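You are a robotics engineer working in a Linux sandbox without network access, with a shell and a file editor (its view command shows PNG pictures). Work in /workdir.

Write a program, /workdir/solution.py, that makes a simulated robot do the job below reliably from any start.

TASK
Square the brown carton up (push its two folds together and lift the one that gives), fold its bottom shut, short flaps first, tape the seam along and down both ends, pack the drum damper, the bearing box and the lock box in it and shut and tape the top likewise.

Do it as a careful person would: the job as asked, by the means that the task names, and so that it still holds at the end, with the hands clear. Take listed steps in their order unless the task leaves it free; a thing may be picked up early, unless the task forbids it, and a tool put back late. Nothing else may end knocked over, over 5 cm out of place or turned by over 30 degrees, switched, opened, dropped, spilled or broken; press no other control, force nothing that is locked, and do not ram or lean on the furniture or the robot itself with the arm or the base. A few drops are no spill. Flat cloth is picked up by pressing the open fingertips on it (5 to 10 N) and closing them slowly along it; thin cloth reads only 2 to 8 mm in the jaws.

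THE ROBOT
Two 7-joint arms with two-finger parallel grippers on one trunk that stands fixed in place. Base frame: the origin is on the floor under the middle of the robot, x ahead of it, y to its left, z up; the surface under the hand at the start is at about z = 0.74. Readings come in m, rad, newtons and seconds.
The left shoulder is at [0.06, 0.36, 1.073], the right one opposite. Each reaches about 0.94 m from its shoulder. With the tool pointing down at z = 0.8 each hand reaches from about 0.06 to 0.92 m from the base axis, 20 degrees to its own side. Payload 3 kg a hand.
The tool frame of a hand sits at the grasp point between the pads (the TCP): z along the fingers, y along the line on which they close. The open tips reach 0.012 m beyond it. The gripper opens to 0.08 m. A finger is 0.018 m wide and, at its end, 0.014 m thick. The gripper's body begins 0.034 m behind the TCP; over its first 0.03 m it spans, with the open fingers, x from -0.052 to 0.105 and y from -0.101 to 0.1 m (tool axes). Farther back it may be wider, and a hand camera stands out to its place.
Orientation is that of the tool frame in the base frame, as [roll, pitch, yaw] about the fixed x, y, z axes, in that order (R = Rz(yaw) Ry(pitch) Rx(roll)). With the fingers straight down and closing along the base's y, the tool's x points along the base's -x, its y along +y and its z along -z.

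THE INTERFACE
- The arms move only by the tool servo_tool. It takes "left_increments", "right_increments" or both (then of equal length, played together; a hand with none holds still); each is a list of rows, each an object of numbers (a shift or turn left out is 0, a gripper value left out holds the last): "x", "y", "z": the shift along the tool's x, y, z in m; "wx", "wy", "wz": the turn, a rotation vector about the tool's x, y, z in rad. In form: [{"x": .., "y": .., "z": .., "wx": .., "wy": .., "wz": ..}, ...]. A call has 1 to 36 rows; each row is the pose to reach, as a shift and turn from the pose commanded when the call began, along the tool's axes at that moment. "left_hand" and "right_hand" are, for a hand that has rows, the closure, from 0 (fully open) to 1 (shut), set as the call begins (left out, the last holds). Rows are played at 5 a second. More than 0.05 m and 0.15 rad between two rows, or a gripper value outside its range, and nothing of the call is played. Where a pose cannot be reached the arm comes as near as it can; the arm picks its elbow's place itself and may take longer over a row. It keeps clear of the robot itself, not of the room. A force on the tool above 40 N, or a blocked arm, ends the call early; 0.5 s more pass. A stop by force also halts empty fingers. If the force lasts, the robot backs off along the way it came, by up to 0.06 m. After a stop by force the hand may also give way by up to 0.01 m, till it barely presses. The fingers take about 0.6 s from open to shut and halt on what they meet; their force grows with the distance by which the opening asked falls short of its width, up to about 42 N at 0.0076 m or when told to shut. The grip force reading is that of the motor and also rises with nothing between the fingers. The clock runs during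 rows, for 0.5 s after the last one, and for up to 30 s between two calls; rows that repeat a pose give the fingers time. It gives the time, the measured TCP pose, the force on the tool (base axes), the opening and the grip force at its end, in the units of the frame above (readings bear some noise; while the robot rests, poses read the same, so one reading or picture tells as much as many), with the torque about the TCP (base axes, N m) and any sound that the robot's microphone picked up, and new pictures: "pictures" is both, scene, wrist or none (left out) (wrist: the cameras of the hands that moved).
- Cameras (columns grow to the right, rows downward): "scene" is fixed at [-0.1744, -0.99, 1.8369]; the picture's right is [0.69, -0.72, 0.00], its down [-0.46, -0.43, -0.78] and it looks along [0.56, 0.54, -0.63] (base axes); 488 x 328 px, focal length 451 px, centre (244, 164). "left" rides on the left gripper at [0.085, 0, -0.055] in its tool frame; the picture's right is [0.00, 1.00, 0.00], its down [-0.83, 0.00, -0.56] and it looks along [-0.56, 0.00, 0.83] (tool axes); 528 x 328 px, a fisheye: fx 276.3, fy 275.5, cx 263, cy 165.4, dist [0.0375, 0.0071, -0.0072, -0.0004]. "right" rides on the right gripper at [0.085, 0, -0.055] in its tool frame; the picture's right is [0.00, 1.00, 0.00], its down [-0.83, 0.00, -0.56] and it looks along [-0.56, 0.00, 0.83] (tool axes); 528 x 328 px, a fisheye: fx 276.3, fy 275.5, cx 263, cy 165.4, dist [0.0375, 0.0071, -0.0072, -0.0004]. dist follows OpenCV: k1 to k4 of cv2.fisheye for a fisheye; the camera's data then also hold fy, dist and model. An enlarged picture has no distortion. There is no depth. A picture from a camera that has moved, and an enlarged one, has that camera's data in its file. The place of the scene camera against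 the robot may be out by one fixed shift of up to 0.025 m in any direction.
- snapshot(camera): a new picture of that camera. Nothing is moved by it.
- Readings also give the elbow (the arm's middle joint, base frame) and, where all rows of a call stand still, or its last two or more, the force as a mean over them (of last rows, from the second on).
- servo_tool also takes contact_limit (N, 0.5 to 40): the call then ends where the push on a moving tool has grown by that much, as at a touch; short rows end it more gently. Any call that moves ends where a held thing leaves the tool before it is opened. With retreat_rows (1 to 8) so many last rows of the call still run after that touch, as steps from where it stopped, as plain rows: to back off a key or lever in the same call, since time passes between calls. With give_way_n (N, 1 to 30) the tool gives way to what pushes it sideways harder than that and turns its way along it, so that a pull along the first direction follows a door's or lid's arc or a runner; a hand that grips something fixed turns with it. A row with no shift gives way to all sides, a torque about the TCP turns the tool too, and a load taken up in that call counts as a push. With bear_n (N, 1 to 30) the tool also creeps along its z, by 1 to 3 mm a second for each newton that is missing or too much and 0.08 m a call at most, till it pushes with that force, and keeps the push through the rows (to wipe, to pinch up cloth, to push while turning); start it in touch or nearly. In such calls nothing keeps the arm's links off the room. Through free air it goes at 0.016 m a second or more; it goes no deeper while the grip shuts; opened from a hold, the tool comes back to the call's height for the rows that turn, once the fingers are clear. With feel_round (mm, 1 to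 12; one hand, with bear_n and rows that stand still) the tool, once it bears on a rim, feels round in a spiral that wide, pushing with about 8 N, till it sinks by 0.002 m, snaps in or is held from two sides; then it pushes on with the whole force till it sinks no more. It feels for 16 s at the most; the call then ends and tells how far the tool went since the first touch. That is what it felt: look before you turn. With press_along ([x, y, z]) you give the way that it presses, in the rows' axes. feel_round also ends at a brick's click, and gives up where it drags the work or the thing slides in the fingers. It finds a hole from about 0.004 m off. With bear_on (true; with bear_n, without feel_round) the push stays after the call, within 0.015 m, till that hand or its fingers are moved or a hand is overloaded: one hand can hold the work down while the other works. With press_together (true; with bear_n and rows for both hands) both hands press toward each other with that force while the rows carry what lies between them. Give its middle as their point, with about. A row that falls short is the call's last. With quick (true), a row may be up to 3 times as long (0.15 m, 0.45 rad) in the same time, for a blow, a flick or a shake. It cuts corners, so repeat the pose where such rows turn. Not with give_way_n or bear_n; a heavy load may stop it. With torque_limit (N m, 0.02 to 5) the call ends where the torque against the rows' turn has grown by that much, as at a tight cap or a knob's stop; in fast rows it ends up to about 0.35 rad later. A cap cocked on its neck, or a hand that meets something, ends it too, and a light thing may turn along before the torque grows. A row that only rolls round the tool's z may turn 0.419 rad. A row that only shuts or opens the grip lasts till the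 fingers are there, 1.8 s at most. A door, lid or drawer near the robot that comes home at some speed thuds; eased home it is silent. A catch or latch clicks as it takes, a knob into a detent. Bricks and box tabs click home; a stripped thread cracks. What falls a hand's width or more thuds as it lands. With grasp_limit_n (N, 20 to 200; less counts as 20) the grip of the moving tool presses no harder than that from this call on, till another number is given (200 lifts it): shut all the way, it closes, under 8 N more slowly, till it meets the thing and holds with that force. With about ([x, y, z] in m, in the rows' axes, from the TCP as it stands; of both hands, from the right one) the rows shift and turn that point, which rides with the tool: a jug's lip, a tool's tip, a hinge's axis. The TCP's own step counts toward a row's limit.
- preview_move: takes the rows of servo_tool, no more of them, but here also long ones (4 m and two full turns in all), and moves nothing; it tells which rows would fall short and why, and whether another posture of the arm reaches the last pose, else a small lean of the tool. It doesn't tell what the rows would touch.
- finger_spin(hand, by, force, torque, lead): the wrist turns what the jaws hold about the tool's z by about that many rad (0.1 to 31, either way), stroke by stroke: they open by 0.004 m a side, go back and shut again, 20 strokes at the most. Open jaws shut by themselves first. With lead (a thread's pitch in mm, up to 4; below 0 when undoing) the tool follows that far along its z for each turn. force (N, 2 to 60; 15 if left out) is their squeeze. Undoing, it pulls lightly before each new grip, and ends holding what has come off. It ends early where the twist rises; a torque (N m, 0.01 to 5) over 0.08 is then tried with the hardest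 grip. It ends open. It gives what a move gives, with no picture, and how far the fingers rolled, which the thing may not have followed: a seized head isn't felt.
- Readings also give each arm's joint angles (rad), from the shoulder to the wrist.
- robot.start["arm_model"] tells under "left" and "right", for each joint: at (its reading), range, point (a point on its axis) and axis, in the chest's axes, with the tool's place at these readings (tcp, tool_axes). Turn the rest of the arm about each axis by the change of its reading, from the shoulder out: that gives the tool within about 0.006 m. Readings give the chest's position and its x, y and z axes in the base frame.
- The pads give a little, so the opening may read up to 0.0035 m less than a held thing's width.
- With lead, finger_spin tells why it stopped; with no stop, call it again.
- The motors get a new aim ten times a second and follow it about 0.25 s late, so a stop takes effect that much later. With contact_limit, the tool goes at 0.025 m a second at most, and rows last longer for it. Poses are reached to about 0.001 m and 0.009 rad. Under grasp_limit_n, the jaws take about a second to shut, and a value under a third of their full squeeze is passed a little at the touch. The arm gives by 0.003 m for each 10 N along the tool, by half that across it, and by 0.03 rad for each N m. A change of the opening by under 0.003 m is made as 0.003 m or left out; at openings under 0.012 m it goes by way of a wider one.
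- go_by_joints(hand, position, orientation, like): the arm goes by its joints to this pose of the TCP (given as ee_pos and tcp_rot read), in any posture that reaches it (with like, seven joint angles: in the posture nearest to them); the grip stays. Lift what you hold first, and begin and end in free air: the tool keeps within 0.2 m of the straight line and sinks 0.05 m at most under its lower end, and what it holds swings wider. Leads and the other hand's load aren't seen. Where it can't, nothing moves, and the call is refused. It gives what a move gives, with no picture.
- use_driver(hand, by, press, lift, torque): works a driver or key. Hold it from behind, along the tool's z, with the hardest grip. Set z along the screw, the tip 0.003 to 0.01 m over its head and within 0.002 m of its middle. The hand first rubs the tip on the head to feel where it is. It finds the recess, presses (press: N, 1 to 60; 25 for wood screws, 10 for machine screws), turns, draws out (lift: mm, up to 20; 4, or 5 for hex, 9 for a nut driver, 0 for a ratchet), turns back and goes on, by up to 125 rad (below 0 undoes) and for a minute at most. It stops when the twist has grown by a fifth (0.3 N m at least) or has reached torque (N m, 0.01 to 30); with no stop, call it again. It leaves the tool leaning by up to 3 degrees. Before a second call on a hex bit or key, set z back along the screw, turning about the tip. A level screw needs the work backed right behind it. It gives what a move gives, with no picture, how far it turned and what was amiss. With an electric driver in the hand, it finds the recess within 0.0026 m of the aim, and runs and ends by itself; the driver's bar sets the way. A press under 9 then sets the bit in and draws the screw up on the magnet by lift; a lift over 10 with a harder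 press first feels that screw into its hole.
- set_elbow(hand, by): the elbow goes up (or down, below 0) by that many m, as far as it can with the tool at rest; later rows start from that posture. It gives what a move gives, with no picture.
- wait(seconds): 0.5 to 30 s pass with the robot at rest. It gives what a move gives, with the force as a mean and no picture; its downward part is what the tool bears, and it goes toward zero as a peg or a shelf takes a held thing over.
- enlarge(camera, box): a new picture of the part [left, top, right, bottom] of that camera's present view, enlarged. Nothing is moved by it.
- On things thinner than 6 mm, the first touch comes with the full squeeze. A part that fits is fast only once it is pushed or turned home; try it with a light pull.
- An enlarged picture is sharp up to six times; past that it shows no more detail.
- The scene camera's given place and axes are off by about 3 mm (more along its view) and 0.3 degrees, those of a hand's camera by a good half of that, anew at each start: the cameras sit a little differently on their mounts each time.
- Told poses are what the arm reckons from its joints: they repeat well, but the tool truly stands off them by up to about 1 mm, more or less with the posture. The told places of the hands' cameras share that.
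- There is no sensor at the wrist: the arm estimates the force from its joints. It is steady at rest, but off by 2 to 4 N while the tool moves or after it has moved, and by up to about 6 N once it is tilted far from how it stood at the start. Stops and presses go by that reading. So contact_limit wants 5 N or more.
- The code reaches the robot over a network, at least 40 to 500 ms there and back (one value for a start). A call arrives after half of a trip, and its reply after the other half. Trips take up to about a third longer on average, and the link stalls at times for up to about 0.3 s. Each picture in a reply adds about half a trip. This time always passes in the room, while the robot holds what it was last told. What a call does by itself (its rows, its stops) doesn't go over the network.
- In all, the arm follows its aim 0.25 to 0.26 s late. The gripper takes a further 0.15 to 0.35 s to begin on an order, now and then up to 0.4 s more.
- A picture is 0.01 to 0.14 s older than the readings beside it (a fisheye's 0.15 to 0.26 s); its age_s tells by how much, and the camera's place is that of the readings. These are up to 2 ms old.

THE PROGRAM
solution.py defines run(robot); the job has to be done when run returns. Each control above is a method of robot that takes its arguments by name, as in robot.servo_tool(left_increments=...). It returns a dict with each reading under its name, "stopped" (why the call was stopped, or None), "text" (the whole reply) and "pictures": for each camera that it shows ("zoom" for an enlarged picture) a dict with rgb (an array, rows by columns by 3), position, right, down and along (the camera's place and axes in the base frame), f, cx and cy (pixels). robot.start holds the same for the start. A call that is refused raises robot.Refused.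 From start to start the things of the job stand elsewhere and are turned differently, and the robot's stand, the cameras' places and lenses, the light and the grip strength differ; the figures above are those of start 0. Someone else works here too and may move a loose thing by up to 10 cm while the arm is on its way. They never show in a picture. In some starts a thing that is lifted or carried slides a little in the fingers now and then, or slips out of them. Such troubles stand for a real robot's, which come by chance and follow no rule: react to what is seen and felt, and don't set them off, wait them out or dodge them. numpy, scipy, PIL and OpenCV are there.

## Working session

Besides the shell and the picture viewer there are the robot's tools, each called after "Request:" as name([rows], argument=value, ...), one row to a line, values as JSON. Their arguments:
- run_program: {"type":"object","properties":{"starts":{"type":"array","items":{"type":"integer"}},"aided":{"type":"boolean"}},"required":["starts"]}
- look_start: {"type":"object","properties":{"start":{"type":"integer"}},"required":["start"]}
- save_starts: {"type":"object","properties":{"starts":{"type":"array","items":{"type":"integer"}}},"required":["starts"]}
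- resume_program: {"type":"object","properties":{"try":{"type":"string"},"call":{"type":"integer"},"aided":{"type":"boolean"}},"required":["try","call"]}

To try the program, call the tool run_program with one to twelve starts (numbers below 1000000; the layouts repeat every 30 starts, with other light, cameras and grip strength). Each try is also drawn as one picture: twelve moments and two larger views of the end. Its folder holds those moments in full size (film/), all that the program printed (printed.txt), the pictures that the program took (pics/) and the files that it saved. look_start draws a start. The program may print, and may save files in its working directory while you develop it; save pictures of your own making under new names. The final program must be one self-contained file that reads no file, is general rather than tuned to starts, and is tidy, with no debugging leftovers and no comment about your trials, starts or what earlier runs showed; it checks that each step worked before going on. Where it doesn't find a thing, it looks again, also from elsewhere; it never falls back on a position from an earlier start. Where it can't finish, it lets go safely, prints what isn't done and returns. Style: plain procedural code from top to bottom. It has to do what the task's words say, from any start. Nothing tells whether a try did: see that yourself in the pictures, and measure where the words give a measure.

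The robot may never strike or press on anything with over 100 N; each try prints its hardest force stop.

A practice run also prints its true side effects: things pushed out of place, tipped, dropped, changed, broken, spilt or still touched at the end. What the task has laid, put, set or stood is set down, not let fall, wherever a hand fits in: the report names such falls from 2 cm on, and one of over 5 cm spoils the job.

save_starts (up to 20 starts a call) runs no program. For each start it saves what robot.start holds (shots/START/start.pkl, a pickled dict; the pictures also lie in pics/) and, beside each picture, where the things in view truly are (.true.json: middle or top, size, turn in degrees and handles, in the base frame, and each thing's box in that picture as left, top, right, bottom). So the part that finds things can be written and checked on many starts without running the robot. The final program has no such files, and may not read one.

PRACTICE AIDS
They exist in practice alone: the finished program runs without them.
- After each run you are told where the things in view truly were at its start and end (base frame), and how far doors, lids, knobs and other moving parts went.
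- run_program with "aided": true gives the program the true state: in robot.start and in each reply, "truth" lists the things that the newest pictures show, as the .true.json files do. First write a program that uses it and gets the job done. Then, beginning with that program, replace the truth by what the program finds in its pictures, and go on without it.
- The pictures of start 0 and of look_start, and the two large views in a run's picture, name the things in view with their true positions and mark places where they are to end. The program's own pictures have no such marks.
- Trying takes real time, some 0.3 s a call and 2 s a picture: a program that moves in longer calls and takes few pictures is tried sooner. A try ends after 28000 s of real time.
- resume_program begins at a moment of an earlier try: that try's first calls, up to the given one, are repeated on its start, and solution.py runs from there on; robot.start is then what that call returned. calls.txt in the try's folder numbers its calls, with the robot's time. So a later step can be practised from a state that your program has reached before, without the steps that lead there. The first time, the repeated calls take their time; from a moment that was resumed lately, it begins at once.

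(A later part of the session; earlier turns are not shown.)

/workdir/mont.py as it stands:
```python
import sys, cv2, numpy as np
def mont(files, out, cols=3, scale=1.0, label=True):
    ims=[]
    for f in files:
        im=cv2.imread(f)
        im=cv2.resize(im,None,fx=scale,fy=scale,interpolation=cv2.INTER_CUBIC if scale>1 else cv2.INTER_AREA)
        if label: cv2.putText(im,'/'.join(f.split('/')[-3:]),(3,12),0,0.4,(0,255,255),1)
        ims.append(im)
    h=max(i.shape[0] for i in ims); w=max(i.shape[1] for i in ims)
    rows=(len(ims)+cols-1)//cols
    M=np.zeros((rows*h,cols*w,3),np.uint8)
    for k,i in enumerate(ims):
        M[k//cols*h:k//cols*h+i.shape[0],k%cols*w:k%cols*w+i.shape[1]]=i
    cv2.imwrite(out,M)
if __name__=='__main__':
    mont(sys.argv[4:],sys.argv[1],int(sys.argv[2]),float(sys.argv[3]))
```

Request:
run_program(starts=[1,4,5,7], aided=true)

```text
start 1: the program ran to its end; ended at 713 s after 340 calls; force stops 0; side effects: drum damper was let fall 3 cm into its place; bearing box was let fall 2 cm into its place; picture: runs/048_start1/film.png
truly, at the start (base frame, m): brown carton middle [0.74, -0.182, 0.742], turned -121.0 degrees; drum damper middle [0.715, 0.014, 0.753], turned -8.0 degrees; brown carton inside top [0.702, -0.159, 0.818], turned -121.0 degrees; bearing box middle [0.693, 0.201, 0.752], turned -69.0 degrees; lock box middle [0.84, 0.207, 0.759], turned -35.0 degrees; brown carton back bottom flap middle [0.587, -0.265, 0.751], turned to 0.0 degrees (shut 90.0, open 0.0); brown carton right bottom flap middle [0.575, -0.293, 0.744], turned to -0.0 degrees (shut 90.0, open 0.0); brown carton back wall middle [0.663, -0.311, 0.751], turned to 178.0 degrees (shut 90.0, open 0.0); brown carton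 right wall middle [0.648, -0.337, 0.744], turned to 2.0 degrees (shut 90.0, open 0.0); brown carton front bottom flap middle [0.664, -0.137, 0.742], turned to 0.0 degrees (shut 90.0, open 0.0); brown carton left bottom flap middle [0.683, -0.113, 0.748], turned to 0.0 degrees (shut 90.0, open 0.0); brown carton back top flap middle [0.74, -0.356, 0.751], turned to 0.0 degrees (shut 90.0, open 0.0); brown carton left wall middle [0.756, -0.156, 0.748], turned to 2.0 degrees (shut 90.0, open 0.0); brown carton right top flap middle [0.721, -0.38, 0.744], turned to -0.0 degrees (shut 90.0, open 0.0); brown carton front top flap middle [0.816, -0.228, 0.742], turned to 0.0 degrees (shut 90.0, open 0.0); brown carton left top flap middle [0.828, -0.2, 0.748], turned to 0.0 degrees (shut 90.0, open 0.0)
truly, at the end (base frame, m): brown carton middle [0.67, -0.003, 0.792], turned -2.0 degrees; brown carton back top flap middle [0.669, -0.119, 0.844], turned to 88.5 degrees (shut 90.0, open 0.0); brown carton front top flap middle [0.668, -0.042, 0.844], turned to 88.6 degrees (shut 90.0, open 0.0); brown carton left top flap middle [0.6, -0.077, 0.839], turned to 89.6 degrees (shut 90.0, open 0.0); brown carton back wall middle [0.667, -0.157, 0.792], turned to 91.4 degrees (shut 90.0, open 0.0); brown carton right top flap middle [0.737, -0.084, 0.839], turned to 89.6 degrees (shut 90.0, open 0.0); brown carton left wall middle [0.562, -0.076, 0.792], turned to 88.6 degrees (shut 90.0, open 0.0); brown carton right wall middle [0.775, -0.084, 0.792], turned to 88.6 degrees (shut 90.0, open 0.0); red tape gun middle [0.751, -0.516, 0.769], turned -8.0 degrees
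truly, parts that move: brown carton back bottom flap turns from 90 (shut) to 0 (open) degrees: 0 at the start, 0 to 90.1 on the way, 90 at the end; brown carton right bottom flap turns from 90 (shut) to 0 (open) degrees: -0 at the start, -0 to 118.1 on the way, 89.7 at the end; brown carton back wall turns from 90 (shut) to 0 (open) degrees: 178 at the start, 45 to 178 on the way, 91.4 at the end; brown carton right wall turns from 90 (shut) to 0 (open) degrees: 2 at the start, 2 to 135 on the way, 88.6 at the end; brown carton front bottom flap turns from 90 (shut) to 0 (open) degrees: 0 at the start, 0 to 90.3 on the way, 90 at the end; brown carton left bottom flap turns from 90 (shut) to 0 (open) degrees: 0 at the start, 0 to 117 on the way, 89.7 at the end; brown carton back top flap turns from 90 (shut) to 0 (open) degrees: 0 at the start, -131 to 89 on the way, 88.5 at the end; brown carton left wall turns from 90 (shut) to 0 (open) degrees: 2 at the start, 2 to 135 on the way, 88.6 at the end
The carton is packed and taped at the bottom and the top.

start 4: the program ran to its end; ended at 625 s after 308 calls; force stops 0; side effects: bearing box was let fall 3 cm into its place; picture: runs/048_start4/film.png
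truly, at the start (base frame, m): brown carton middle [0.695, -0.17, 0.742], turned -105.0 degrees; drum damper middle [0.747, 0.044, 0.753], turned -24.0 degrees; brown carton inside top [0.652, -0.158, 0.818], turned -105.0 degrees; bearing box middle [0.67, 0.167, 0.752], turned -118.0 degrees; lock box middle [0.835, 0.206, 0.759], turned -10.0 degrees; brown carton back wall middle [0.658, -0.315, 0.751], turned to 178.0 degrees (shut 90.0, open 0.0); brown carton back bottom flap middle [0.572, -0.292, 0.751], turned to 0.0 degrees (shut 90.0, open 0.0); brown carton back top flap middle [0.744, -0.337, 0.751], turned to 0.0 degrees (shut 90.0, open 0.0); brown carton front bottom flap middle [0.609, -0.147, 0.742], turned to 0.0 degrees (shut 90.0, open 0.0); brown carton left wall middle [0.703, -0.14, 0.748], turned to 2.0 degrees (shut 90.0, open 0.0); brown carton left bottom flap middle [0.621, -0.119, 0.748], turned to 0.0 degrees (shut 90.0, open 0.0); brown carton front top flap middle [0.781, -0.192, 0.742], turned to 0.0 degrees (shut 90.0, open 0.0); brown carton left top flap middle [0.785, -0.162, 0.748], turned to 0.0 degrees (shut 90.0, open 0.0); red tape gun middle [0.785, -0.529, 0.769], turned -2.0 degrees; leaflet middle [0.999, -0.075, 0.873], turned -98.0 degrees
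truly, at the end (base frame, m): brown carton middle [0.66, -0.004, 0.792], turned -1.0 degrees; brown carton back top flap middle [0.662, -0.12, 0.843], turned to 90.0 degrees (shut 90.0, open 0.0); brown carton front top flap middle [0.66, -0.043, 0.843], turned to 90.2 degrees (shut 90.0, open 0.0); brown carton left top flap middle [0.592, -0.079, 0.839], turned to 89.9 degrees (shut 90.0, open 0.0); brown carton back wall middle [0.661, -0.158, 0.792], turned to 91.8 degrees (shut 90.0, open 0.0); brown carton right top flap middle [0.73, -0.084, 0.839], turned to 89.9 degrees (shut 90.0, open 0.0); brown carton left wall middle [0.554, -0.079, 0.792], turned to 88.2 degrees (shut 90.0, open 0.0); brown carton right wall middle [0.768, -0.084, 0.792], turned to 88.2 degrees (shut 90.0, open 0.0)
truly, parts that move: brown carton back wall turns from 90 (shut) to 0 (open) degrees: 178 at the start, 45 to 178 on the way, 91.8 at the end; brown carton back bottom flap turns from 90 (shut) to 0 (open) degrees: 0 at the start, -0.2 to 90.1 on the way, 90 at the end; brown carton back top flap turns from 90 (shut) to 0 (open) degrees: 0 at the start, -130.5 to 90.3 on the way, 90 at the end; brown carton front bottom flap turns from 90 (shut) to 0 (open) degrees: 0 at the start, 0 to 90.3 on the way, 90 at the end; brown carton left wall turns from 90 (shut) to 0 (open) degrees: 2 at the start, 2 to 135 on the way, 88.2 at the end; brown carton left bottom flap turns from 90 (shut) to 0 (open) degrees: 0 at the start, 0 to 118.6 on the way, 89.7 at the end; brown carton front top flap turns from 90 (shut) to 0 (open) degrees: 0 at the start, -130.5 to 90.3 on the way, 90.2 at the end; brown carton left top flap turns from 90 (shut) to 0 (open) degrees: 0 at the start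, 0 to 90 on the way, 89.9 at the end
The carton is packed and taped at the bottom and the top.

start 5: the program ran to its end; ended at 276 s after 141 calls; force stops 0; side effects: none; picture: runs/048_start5/film.png
truly, at the start (base frame, m): brown carton middle [0.701, -0.161, 0.742], turned -85.0 degrees; drum damper middle [0.727, 0.02, 0.753], turned -15.0 degrees; brown carton inside top [0.656, -0.165, 0.818], turned -85.0 degrees; bearing box middle [0.594, 0.164, 0.752], turned -100.0 degrees; lock box middle [0.716, 0.246, 0.759], turned 17.0 degrees; brown carton back bottom flap middle [0.625, -0.318, 0.751], turned to 0.0 degrees (shut 90.0, open 0.0); brown carton front bottom flap middle [0.612, -0.169, 0.742], turned to 0.0 degrees (shut 90.0, open 0.0); brown carton left bottom flap middle [0.614, -0.139, 0.748], turned to 0.0 degrees (shut 90.0, open 0.0); brown carton back wall middle [0.714, -0.311, 0.751], turned to 178.0 degrees (shut 90.0, open 0.0); brown carton left wall middle [0.698, -0.131, 0.748], turned to 2.0 degrees (shut 90.0, open 0.0); brown carton back top flap middle [0.802, -0.303, 0.751], turned to 0.0 degrees (shut 90.0, open 0.0); brown carton left top flap middle [0.783, -0.124, 0.748], turned to 0.0 degrees (shut 90.0, open 0.0); brown carton front top flap middle [0.789, -0.154, 0.742], turned to 0.0 degrees (shut 90.0, open 0.0)
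truly, at the end (base frame, m): brown carton middle [0.661, -0.005, 0.866], turned -179.0 degrees; drum damper middle [0.727, 0.37, 0.753], turned -1.0 degrees; brown carton inside top [0.662, -0.082, 0.911], turned -179.0 degrees; bearing box middle [0.606, 0.28, 0.752], turned 1.0 degrees; lock box middle [0.716, 0.246, 0.759], turned 17.0 degrees; brown carton back bottom flap middle [0.661, -0.128, 0.94], turned to 52.4 degrees (shut 90.0, open 0.0); brown carton left bottom flap middle [0.73, -0.08, 0.915], turned to 87.9 degrees (shut 90.0, open 0.0); brown carton front bottom flap middle [0.661, -0.035, 0.94], turned to 52.5 degrees (shut 90.0, open 0.0); brown carton back wall middle [0.661, -0.159, 0.866], turned to 91.1 degrees (shut 90.0, open 0.0); brown carton left wall middle [0.768, -0.08, 0.866], turned to 88.9 degrees (shut 90.0, open 0.0); brown carton right bottom flap middle [0.592, -0.084, 0.915], turned to 87.9 degrees (shut 90.0, open 0.0); brown carton right wall middle [0.554, -0.084, 0.866], turned to 88.9 degrees (shut 90.0, open 0.0); red tape gun middle [0.982, -0.176, 0.817], turned 174.0 degrees; brown carton back top flap middle [0.661, -0.158, 0.778], turned to 1.1 degrees (shut 90.0, open 0.0); brown carton front top flap middle [0.661, -0.006, 0.778], turned to 1.6 degrees (shut 90.0, open 0.0); brown carton right top flap middle [0.554, -0.084, 0.782], turned to -0.0 degrees (shut 90.0, open 0.0)
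truly, parts that move: brown carton back bottom flap turns from 90 (shut) to 0 (open) degrees: 0 at the start, -0.1 to 89.9 on the way, 52.4 at the end; brown carton front bottom flap turns from 90 (shut) to 0 (open) degrees: 0 at the start, 0 to 90 on the way, 52.5 at the end; brown carton left bottom flap turns from 90 (shut) to 0 (open) degrees: 0 at the start, 0 to 117.3 on the way, 87.9 at the end; brown carton back wall turns from 90 (shut) to 0 (open) degrees: 178 at the start, 45 to 178 on the way, 91.1 at the end; brown carton left wall turns from 90 (shut) to 0 (open) degrees: 2 at the start, 2 to 135 on the way, 88.9 at the end; brown carton back top flap turns from 90 (shut) to 0 (open) degrees: 0 at the start, -0.3 to 2.3 on the way, 1.1 at the end; brown carton left top flap turns from 90 (shut) to 0 (open) degrees: 0 at the start, 0 to 1.2 on the way, 1.2 at the end; brown carton front top flap turns from 90 (shut) to 0 (open) degrees: 0 at the start, -0.1 to 2.4 on the way, 1.6 at the end
Taping the bottom anew: the tape does not stick.
Stopped: the tape gun lies out of reach. Not done: taping the bottom; turning the carton upright; spreading the top flaps; packing the drum damper; packing the bearing box; packing the lock box; folding the top shut; taping the top.

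start 7: the program ran to its end; ended at 703 s after 373 calls; force stops 0; side effects: drum damper was let fall 3 cm into its place; bearing box was let fall 3 cm into its place; picture: runs/048_start7/film.png
truly, at the start (base frame, m): drum damper middle [0.707, 0.069, 0.753], turned -24.0 degrees; brown carton inside top [0.657, -0.159, 0.818], turned -110.0 degrees; bearing box middle [0.623, 0.184, 0.752], turned -77.0 degrees; lock box middle [0.796, 0.163, 0.759], turned -8.0 degrees; brown carton back bottom flap middle [0.565, -0.285, 0.751], turned to 0.0 degrees (shut 90.0, open 0.0); brown carton right bottom flap middle [0.558, -0.315, 0.744], turned to -0.0 degrees (shut 90.0, open 0.0); brown carton front bottom flap middle [0.616, -0.144, 0.742], turned to 0.0 degrees (shut 90.0, open 0.0); brown carton back wall middle [0.648, -0.315, 0.751], turned to 178.0 degrees (shut 90.0, open 0.0); brown carton left bottom flap middle [0.63, -0.117, 0.748], turned to 0.0 degrees (shut 90.0, open 0.0); brown carton right wall middle [0.638, -0.344, 0.744], turned to 2.0 degrees (shut 90.0, open 0.0); brown carton left wall middle [0.71, -0.146, 0.748], turned to 2.0 degrees (shut 90.0, open 0.0); brown carton back top flap middle [0.732, -0.346, 0.751], turned to 0.0 degrees (shut 90.0, open 0.0); brown carton right top flap middle [0.718, -0.373, 0.744], turned to -0.0 degrees (shut 90.0, open 0.0); brown carton front top flap middle [0.783, -0.205, 0.742], turned to 0.0 degrees (shut 90.0, open 0.0); brown carton left top flap middle [0.789, -0.175, 0.748], turned to 0.0 degrees (shut 90.0, open 0.0)
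truly, at the end (base frame, m): brown carton middle [0.67, -0.005, 0.792], turned 0.0 degrees; brown carton back top flap middle [0.673, -0.121, 0.843], turned to 90.1 degrees (shut 90.0, open 0.0); brown carton front top flap middle [0.669, -0.044, 0.843], turned to 90.2 degrees (shut 90.0, open 0.0); brown carton left top flap middle [0.602, -0.081, 0.839], turned to 89.9 degrees (shut 90.0, open 0.0); brown carton back wall middle [0.673, -0.159, 0.792], turned to 91.8 degrees (shut 90.0, open 0.0); brown carton right top flap middle [0.74, -0.084, 0.839], turned to 89.9 degrees (shut 90.0, open 0.0); brown carton left wall middle [0.564, -0.082, 0.792], turned to 88.2 degrees (shut 90.0, open 0.0); brown carton right wall middle [0.778, -0.083, 0.792], turned to 88.2 degrees (shut 90.0, open 0.0)
truly, parts that move: brown carton back bottom flap turns from 90 (shut) to 0 (open) degrees: 0 at the start, -0.1 to 90.2 on the way, 90 at the end; brown carton right bottom flap turns from 90 (shut) to 0 (open) degrees: -0 at the start, -0 to 118.8 on the way, 89.7 at the end; brown carton front bottom flap turns from 90 (shut) to 0 (open) degrees: 0 at the start, 0 to 90.3 on the way, 90 at the end; brown carton back wall turns from 90 (shut) to 0 (open) degrees: 178 at the start, 45 to 178 on the way, 91.8 at the end; brown carton left bottom flap turns from 90 (shut) to 0 (open) degrees: 0 at the start, 0 to 116.6 on the way, 89.7 at the end; brown carton right wall turns from 90 (shut) to 0 (open) degrees: 2 at the start, 2 to 135 on the way, 88.2 at the end; brown carton left wall turns from 90 (shut) to 0 (open) degrees: 2 at the start, 2 to 135 on the way, 88.2 at the end; brown carton back top flap turns from 90 (shut) to 0 (open) degrees: 0 at the start, -130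 to 90.2 on the way, 90.1 at the end
The carton is packed and taped at the bottom and the top.
```

```bash
cd /workdir && for s in 1 4 5 7; do echo "--- $s"; grep -v "carton #\|part #\|inside\|flat #\|tape #" runs/048_start$s/seen.txt | cut -c1-150 | grep -v "^== \(fi\|cl\|sq\|st\|fo\|sp\|tu\)"; done; grep -A40 "taping the bottom" runs/048_start5/moves.txt | cut -c1-150
```

```text
--- 1
   gun #5 ([0.752, -0.517], -8) | None
== taping the bottom #121 t243
   gun #125 ([0.752, -0.517], -8) | None
     ingrip #130 [-1.0, 0.0, 0.0] mm grip 33
     ingrip #132 [-0.0, -0.0, 1.0] mm grip 34
     ingrip #155 [-1.0, 1.0, 1.0] mm grip 33
     ingrip #157 [-1.0, 0.0, 1.0] mm grip 33
     ingrip #159 [-1.0, -1.0, -0.0] mm grip 33
   gun #167 ([0.752, -0.516], -8) | None
== packing the drum damper #205 t418
== packing the bearing box #223 t454
== packing the lock box #241 t488
== taping the top #279 t582
   gun #283 ([0.752, -0.516], -8) | None
  ! #287 ['bring_gun:930', 'tape_seam:1005'] stopped in row 5 (right hand): the held thing left the tool; the commanded pose is now the measured one
     ingrip #288 [32.0, -59.0, -36.0] mm grip 25
   gun #293 ([0.746, -0.51], -11) | None
     ingrip #298 [-0.0, 0.0, -0.0] mm grip 33
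     ingrip #300 [0.0, 0.0, -1.0] mm grip 33
     ingrip #321 [0.0, 1.0, -0.0] mm grip 33
     ingrip #323 [1.0, 1.0, -0.0] mm grip 33
     ingrip #325 [0.0, -1.0, -1.0] mm grip 33
   gun #333 ([0.751, -0.516], -8) | None
--- 4
   gun #5 ([0.785, -0.529], -2) | None
== taping the bottom #97 t187
   gun #102 ([0.785, -0.529], -2) | None
     ingrip #107 [-1.0, 0.0, 1.0] mm grip 37
     ingrip #109 [1.0, 1.0, 0.0] mm grip 37
     ingrip #131 [0.0, 1.0, 1.0] mm grip 36
     ingrip #133 [1.0, 0.0, 0.0] mm grip 37
     ingrip #135 [1.0, 0.0, 1.0] mm grip 36
   gun #143 ([0.787, -0.529], -2) | None
== packing the drum damper #182 t356
== packing the bearing box #200 t389
== packing the lock box #218 t424
== taping the top #256 t516
   gun #261 ([0.787, -0.529], -2) | None
     ingrip #266 [-1.0, 0.0, -0.0] mm grip 37
     ingrip #268 [-1.0, 1.0, 0.0] mm grip 37
     ingrip #289 [-0.0, 0.0, -0.0] mm grip 37
     ingrip #291 [0.0, 0.0, -1.0] mm grip 37
     ingrip #293 [-0.0, 1.0, -0.0] mm grip 37
   gun #301 ([0.787, -0.53], -2) | None
--- 5
   gun #4 ([0.769, -0.51], 25) | None
== taping the bottom #108 t219
   gun #113 ([0.769, -0.51], 25) | None
     ingrip #118 [119.0, -23.0, -4.0] mm grip 27
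     ingrip #120 [120.0, -11.0, 3.0] mm grip 27
     ingrip #127 [117.0, 7.0, 4.0] mm grip 27
  ! #128 ['withdraw_gun:941', 'tape_seam:1014'] stopped in row 5 (right hand): the held thing left the tool; the commanded pose is now the measured on
   gun #136 ([0.982, -0.176], 174) | None
   gun #139 ([0.982, -0.176], 174) | None
--- 7
   gun #8 ([0.863, -0.554], -16) | None
== taping the bottom #123 t222
   gun #128 ([0.863, -0.554], -16) | None
     ingrip #133 [-1.0, 1.0, -1.0] mm grip 43
     ingrip #135 [-1.0, 1.0, -1.0] mm grip 44
     ingrip #157 [-1.0, 0.0, -1.0] mm grip 43
     ingrip #159 [-0.0, 1.0, -1.0] mm grip 43
     ingrip #161 [-0.0, -0.0, -1.0] mm grip 43
   gun #169 ([0.863, -0.553], -16) | None
== packing the drum damper #207 t381
== packing the bearing box #225 t414
== packing the lock box #243 t445
== taping the top #320 t595
   gun #324 ([0.863, -0.553], -16) | None
     ingrip #329 [-1.0, 1.0, -0.0] mm grip 43
     ingrip #331 [-1.0, 0.0, -0.0] mm grip 43
     ingrip #354 [-0.0, 1.0, 0.0] mm grip 43
     ingrip #356 [-0.0, 0.0, -0.0] mm grip 43
     ingrip #358 [0.0, 0.0, -0.0] mm grip 44
   gun #366 ([0.863, -0.553], -16) | None
== taping the bottom
#109 t222 find_gun:831 r [0.6733, -0.5532, 0.9665] F[2.0, 1.0, 1.0] w0.0800
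#110 t224 straighten:233 r [0.6735, -0.5537, 0.9677] F[-0.0, 1.0, -0.0] w0.0800 Q4 [-0.3, 0.39, 0.0, 1.81, -0.0, 0.94, -0.74]
#114 t227 grip_gun:848 r [0.7401, -0.5427, 0.8093] F[1.0, 1.0, 1.0] w0.0481
#115 t230 grip_gun:849 r [0.7391, -0.5431, 0.7695] F[-2.0, -0.0, 3.0] w0.0481
#116 t232 set_jaws:203 r [0.7392, -0.5425, 0.7699] F[2.0, 0.0, 3.0] w0.0219
#117 t240 bring_gun:930 r [0.7928, -0.1077, 1.0541] F[0.0, 0.0, 3.0] w0.0230
#119 t242 bring_gun:930 r [0.8138, -0.0785, 1.0533] F[0.0, -2.0, 4.0] w0.0220
#121 t244 roll:958 r [0.7977, -0.078, 1.0545] F[4.0, 0.0, 5.0] w0.0219
#122 t246 roll:958 r [0.7898, -0.0782, 1.0546] F[6.0, 1.0, 6.0] w0.0219
#123 t248 roll:958 r [0.785, -0.0779, 1.0547] F[3.0, 0.0, 4.0] w0.0219
#124 t249 roll:958 r [0.7799, -0.0777, 1.0547] F[4.0, 1.0, 5.0] w0.0219
#125 t251 roll:958 r [0.775, -0.0782, 1.061] F[3.0, -0.0, -4.0] w0.0220
#126 t252 withdraw_gun:940 r [0.7938, -0.0782, 1.0617] F[0.0, 1.0, -3.0] w0.0220
#128 t255 withdraw_gun:941 r [0.7957, -0.2002, 1.0628] F[-0.0, 1.0, 2.0] w0.0000 stopped in row 5 (right hand): the held thing left the tool; the comm
#130 t258 tape_seam:1015 l [0.5693, 0.02, 1.084] F[0.0, -2.0, -2.0] w0.0515
#131 t260 set_jaws:203 r [0.7958, -0.2001, 1.0626] F[0.0, -0.0, 1.0] w0.0483
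#132 t261 lift_to:223 r [0.7959, -0.2001, 1.1126] F[0.0, -0.0, 0.0] w0.0483
#133 t265 find_gun:831 r [0.6738, -0.5542, 0.9669] F[1.0, 1.0, 2.0] w0.0800
#137 t271 find_gun:831 r [0.7861, -0.2168, 1.0003] F[0.0, 2.0, 2.0] w0.0800
#140 t274 let_go:1028 l [0.5704, 0.0597, 1.1434] F[1.0, -1.0, -3.0] w0.0515 r [0.7864, -0.2558, 1.0598] F[-0.0, 0.0, 2.0] w0.0800
#141 t276 let_go:1038 l [0.5704, 0.0597, 1.1434] F[1.0, -1.0, -3.0] w0.0794 r [0.7865, -0.2558, 1.0598] F[-0.0, 0.0, 2.0] w0.0800
```

View /workdir/runs/048_start5/film.png

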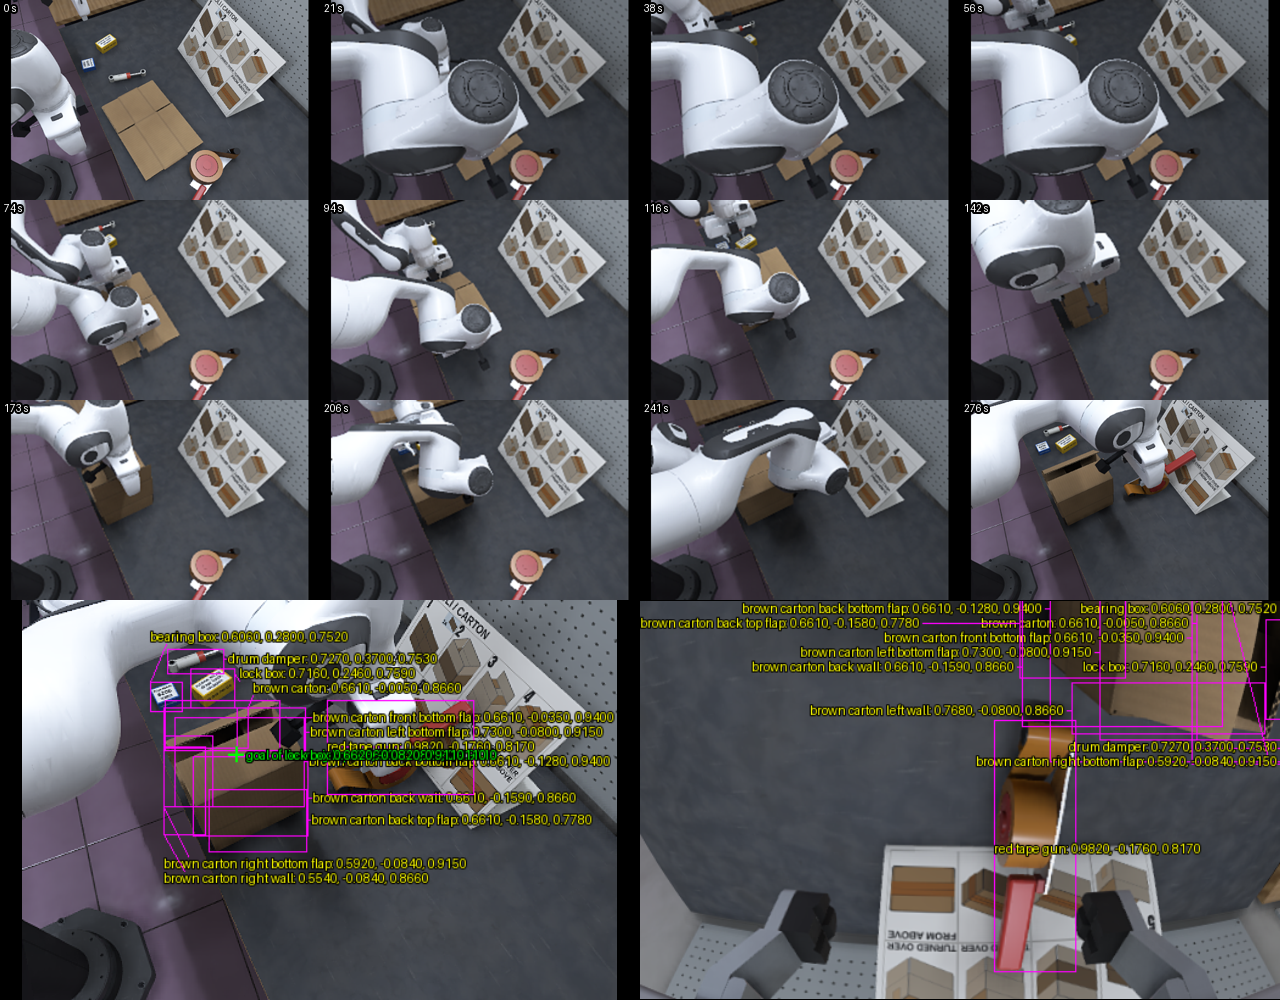

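```bash
cd /workdir && ls runs/048_start5/pics | grep png | tail -9; ls runs/048_start4/pics | grep png | sed -n 20,32p; grep -A14 "taping the bottom" runs/048_start4/moves.txt | cut -c1-130
```

```text
140_right.png
141_scene.png
147_right.png
149_right.png
156_right.png
159_right.png
165_right.png
166_scene.png
169_right.png
126_right.png
127_scene.png
133_right.png
135_right.png
161_right.png
163_right.png
165_right.png
174_right.png
179_left.png
180_right.png
182_left.png
183_right.png
194_left.png
== taping the bottom
#98 t191 find_gun:831 r [0.6792, -0.5247, 0.9663] F[-2.0, -1.0, -0.0] w0.0799
#99 t193 straighten:233 r [0.6795, -0.5254, 0.9676] F[0.0, -0.0, -0.0] w0.0799 Q4 [-0.25, 0.39, -0.01, 1.82, 0.0, 0.94, -0.23]
#103 t196 grip_gun:848 r [0.7437, -0.5439, 0.8085] F[-0.0, 1.0, 0.0] w0.0481
#104 t199 grip_gun:849 r [0.7434, -0.544, 0.7696] F[-1.0, 2.0, 1.0] w0.0481
#105 t201 set_jaws:203 r [0.7434, -0.5438, 0.7692] F[-0.0, 1.0, 2.0] w0.0220
#106 t209 bring_gun:930 r [0.7938, -0.1265, 1.052] F[-2.0, -2.0, -8.0] w0.0220
#108 t212 bring_gun:930 r [0.815, -0.0791, 1.0525] F[-2.0, -2.0, -8.0] w0.0220
#110 t214 roll:958 r [0.8002, -0.0787, 1.0521] F[0.0, -2.0, -7.0] w0.0220
#111 t215 roll:958 r [0.7966, -0.0796, 1.0526] F[2.0, -2.0, -8.0] w0.0220 heard: rip
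#112 t217 roll:958 r [0.7965, -0.0796, 1.0619] F[2.0, -1.0, -8.0] w0.0220
#113 t220 roll:958 r [0.7951, -0.0788, 1.1109] F[-2.0, -1.0, -8.0] w0.0220 heard: rip, rip
#114 t222 roll:958 r [0.7817, -0.0785, 1.1176] F[-3.0, -1.0, -8.0] w0.0220
#115 t224 roll:958 r [0.7824, -0.0789, 1.1151] F[-3.0, -1.0, -4.0] w0.0220 heard: rip
#116 t225 roll:958 r [0.7821, -0.079, 1.1148] F[-2.0, -1.0, -1.0] w0.0220
```

```bash
cd /workdir && python3 mont.py v/a.png 3 0.8 runs/048_start4/pics/{133,135,165}_right.png runs/048_start5/pics/{147,149,156}_right.png
```

```text
(no output)
```

View /workdir/v/a.png

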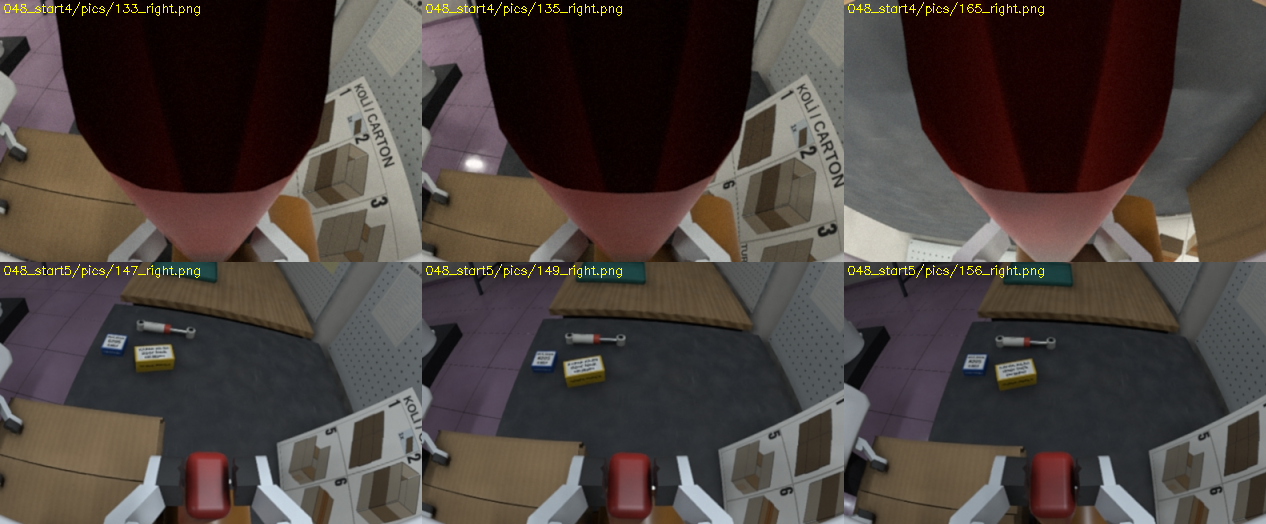

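```bash
cd /workdir && grep -A16 "packing the lock" runs/048_start7/seen.txt | cut -c1-170; grep -A48 "packing the lock" runs/048_start7/moves.txt | grep "lower_into\|set_down\|pick_up:4[0-9][0-9] l \[0..*0.7[0-9]*\] F" | cut -c1-200;  grep "inside" runs/048_start{1,4,7}/seen.txt | cut -c1-150; grep -A24 "taping the top" runs/048_start1/moves.txt | tail -3 | cut -c1-120
```

```text
== packing the lock box #243 t445
   part #247 lock box ([0.755, 0.221], 0) | None
   carton #262 [0.6605, -0.0791] yaw -0.6 shear -0.03 long [-70.0, -70.0] dz -0.0000 tip 0.0 short [-0.0, -0.0] other [90.1, 90.0, 89.8, 89.8]
   inside #265 lock box False ([0.093, 0.303, -0.084], 0.0, 0) seen None
   part #270 lock box ([0.757, 0.223], 0) | None
   part #274 lock box ([0.757, 0.223], 0) | None
   part #282 lock box ([0.711, 0.178], 1) | None
   part #286 lock box ([0.711, 0.178], 1) | None
   carton #297 [0.6675, -0.0801] yaw -0.6 shear -0.03 long [-70.0, -70.0] dz -0.0000 tip 0.0 short [-1.1, -0.0] other [90.0, 90.0, 89.7, 89.7]
   inside #300 lock box True ([-0.022, 0.016, -0.065], 0.0, 17) seen None
== folding the top shut #300 t538
== taping the top #320 t595
   gun #324 ([0.863, -0.553], -16) | None
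     ingrip #329 [-1.0, 1.0, -0.0] mm grip 43
     ingrip #331 [-1.0, 0.0, -0.0] mm grip 43
     ingrip #354 [-0.0, 1.0, 0.0] mm grip 43
     ingrip #356 [-0.0, 0.0, -0.0] mm grip 43
#249 t456 pick_up:432 l [0.7153, 0.2209, 0.771] F[-1.0, 0.0, 0.0] w0.0717
#251 t463 lower_into_carton:796 l [0.6097, -0.0609, 0.8722] F[-0.0, 2.0, -1.0] w0.0486
#252 t466 lower_into_carton:797 l [0.6096, -0.0621, 0.828] F[-0.0, 2.0, -0.0] w0.0486 stopped in row 10 (left hand): the force on the tool changed by as much as was asked; the commanded pose now lies 
#254 t471 set_down:451 l [0.7188, 0.2213, 1.0116] F[-0.0, -0.0, -1.0] w0.0486
#255 t473 set_down:453 l [0.7159, 0.2211, 0.7863] F[-0.0, -0.0, -2.0] w0.0486
#256 t474 set_down:454 l [0.7157, 0.2216, 0.7713] F[-1.0, -1.0, 2.0] w0.0486
#276 t502 pick_up:432 l [0.7184, 0.2233, 0.7924] F[-0.0, -1.0, 1.0] w0.0715 stopped in row 4 (left hand): the force on the tool changed by as much as was asked; the commanded pose now lies on the row'
#288 t519 pick_up:432 l [0.6716, 0.1772, 0.7701] F[-0.0, -0.0, -0.0] w0.0715
#290 t526 lower_into_carton:796 l [0.6149, -0.063, 0.8689] F[1.0, 2.0, -0.0] w0.0486
#291 t530 lower_into_carton:797 l [0.6151, -0.0643, 0.8176] F[-1.0, 1.0, 1.0] w0.0486 stopped in row 11 (left hand): the force on the tool changed by as much as was asked; the commanded pose now lies 
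runs/048_start1/seen.txt:   inside #223 drum damper True ([0.003, -0.035, -0.082], -9.0, 0) seen None
runs/048_start1/seen.txt:   inside #241 bearing box True ([0.048, 0.017, -0.084], 92.0, 0) seen None
runs/048_start1/seen.txt:   inside #259 lock box True ([-0.024, 0.016, -0.077], 0.0, 4) seen None
runs/048_start4/seen.txt:   inside #200 drum damper True ([-0.002, -0.057, -0.083], -3.0, 90) seen None
runs/048_start4/seen.txt:   inside #218 bearing box True ([0.048, 0.017, -0.084], -179.0, 0) seen None
runs/048_start4/seen.txt:   inside #236 lock box True ([-0.024, 0.017, -0.077], 0.0, 4) seen None
runs/048_start7/seen.txt:   inside #225 drum damper True ([0.002, -0.037, -0.082], -8.0, 0) seen None
runs/048_start7/seen.txt:   inside #243 bearing box True ([0.048, 0.017, -0.084], 92.0, 0) seen None
runs/048_start7/seen.txt:   inside #265 lock box False ([0.093, 0.303, -0.084], 0.0, 0) seen None
runs/048_start7/seen.txt:   inside #300 lock box True ([-0.022, 0.016, -0.065], 0.0, 17) seen None
#308 t641 roll:958 r [0.7407, -0.0795, 1.0425] F[2.0, 2.0, 1.0] w0.0219 heard: rip
#309 t643 roll:958 r [0.7047, -0.0794, 1.0423] F[2.0, 0.0, 1.0] w0.0219 heard: rip
#310 t646 lay_tape:984 l [0.5662, -0.0005, 0.9088] F[1.0, 1.0, -1.0] w0.0520
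```

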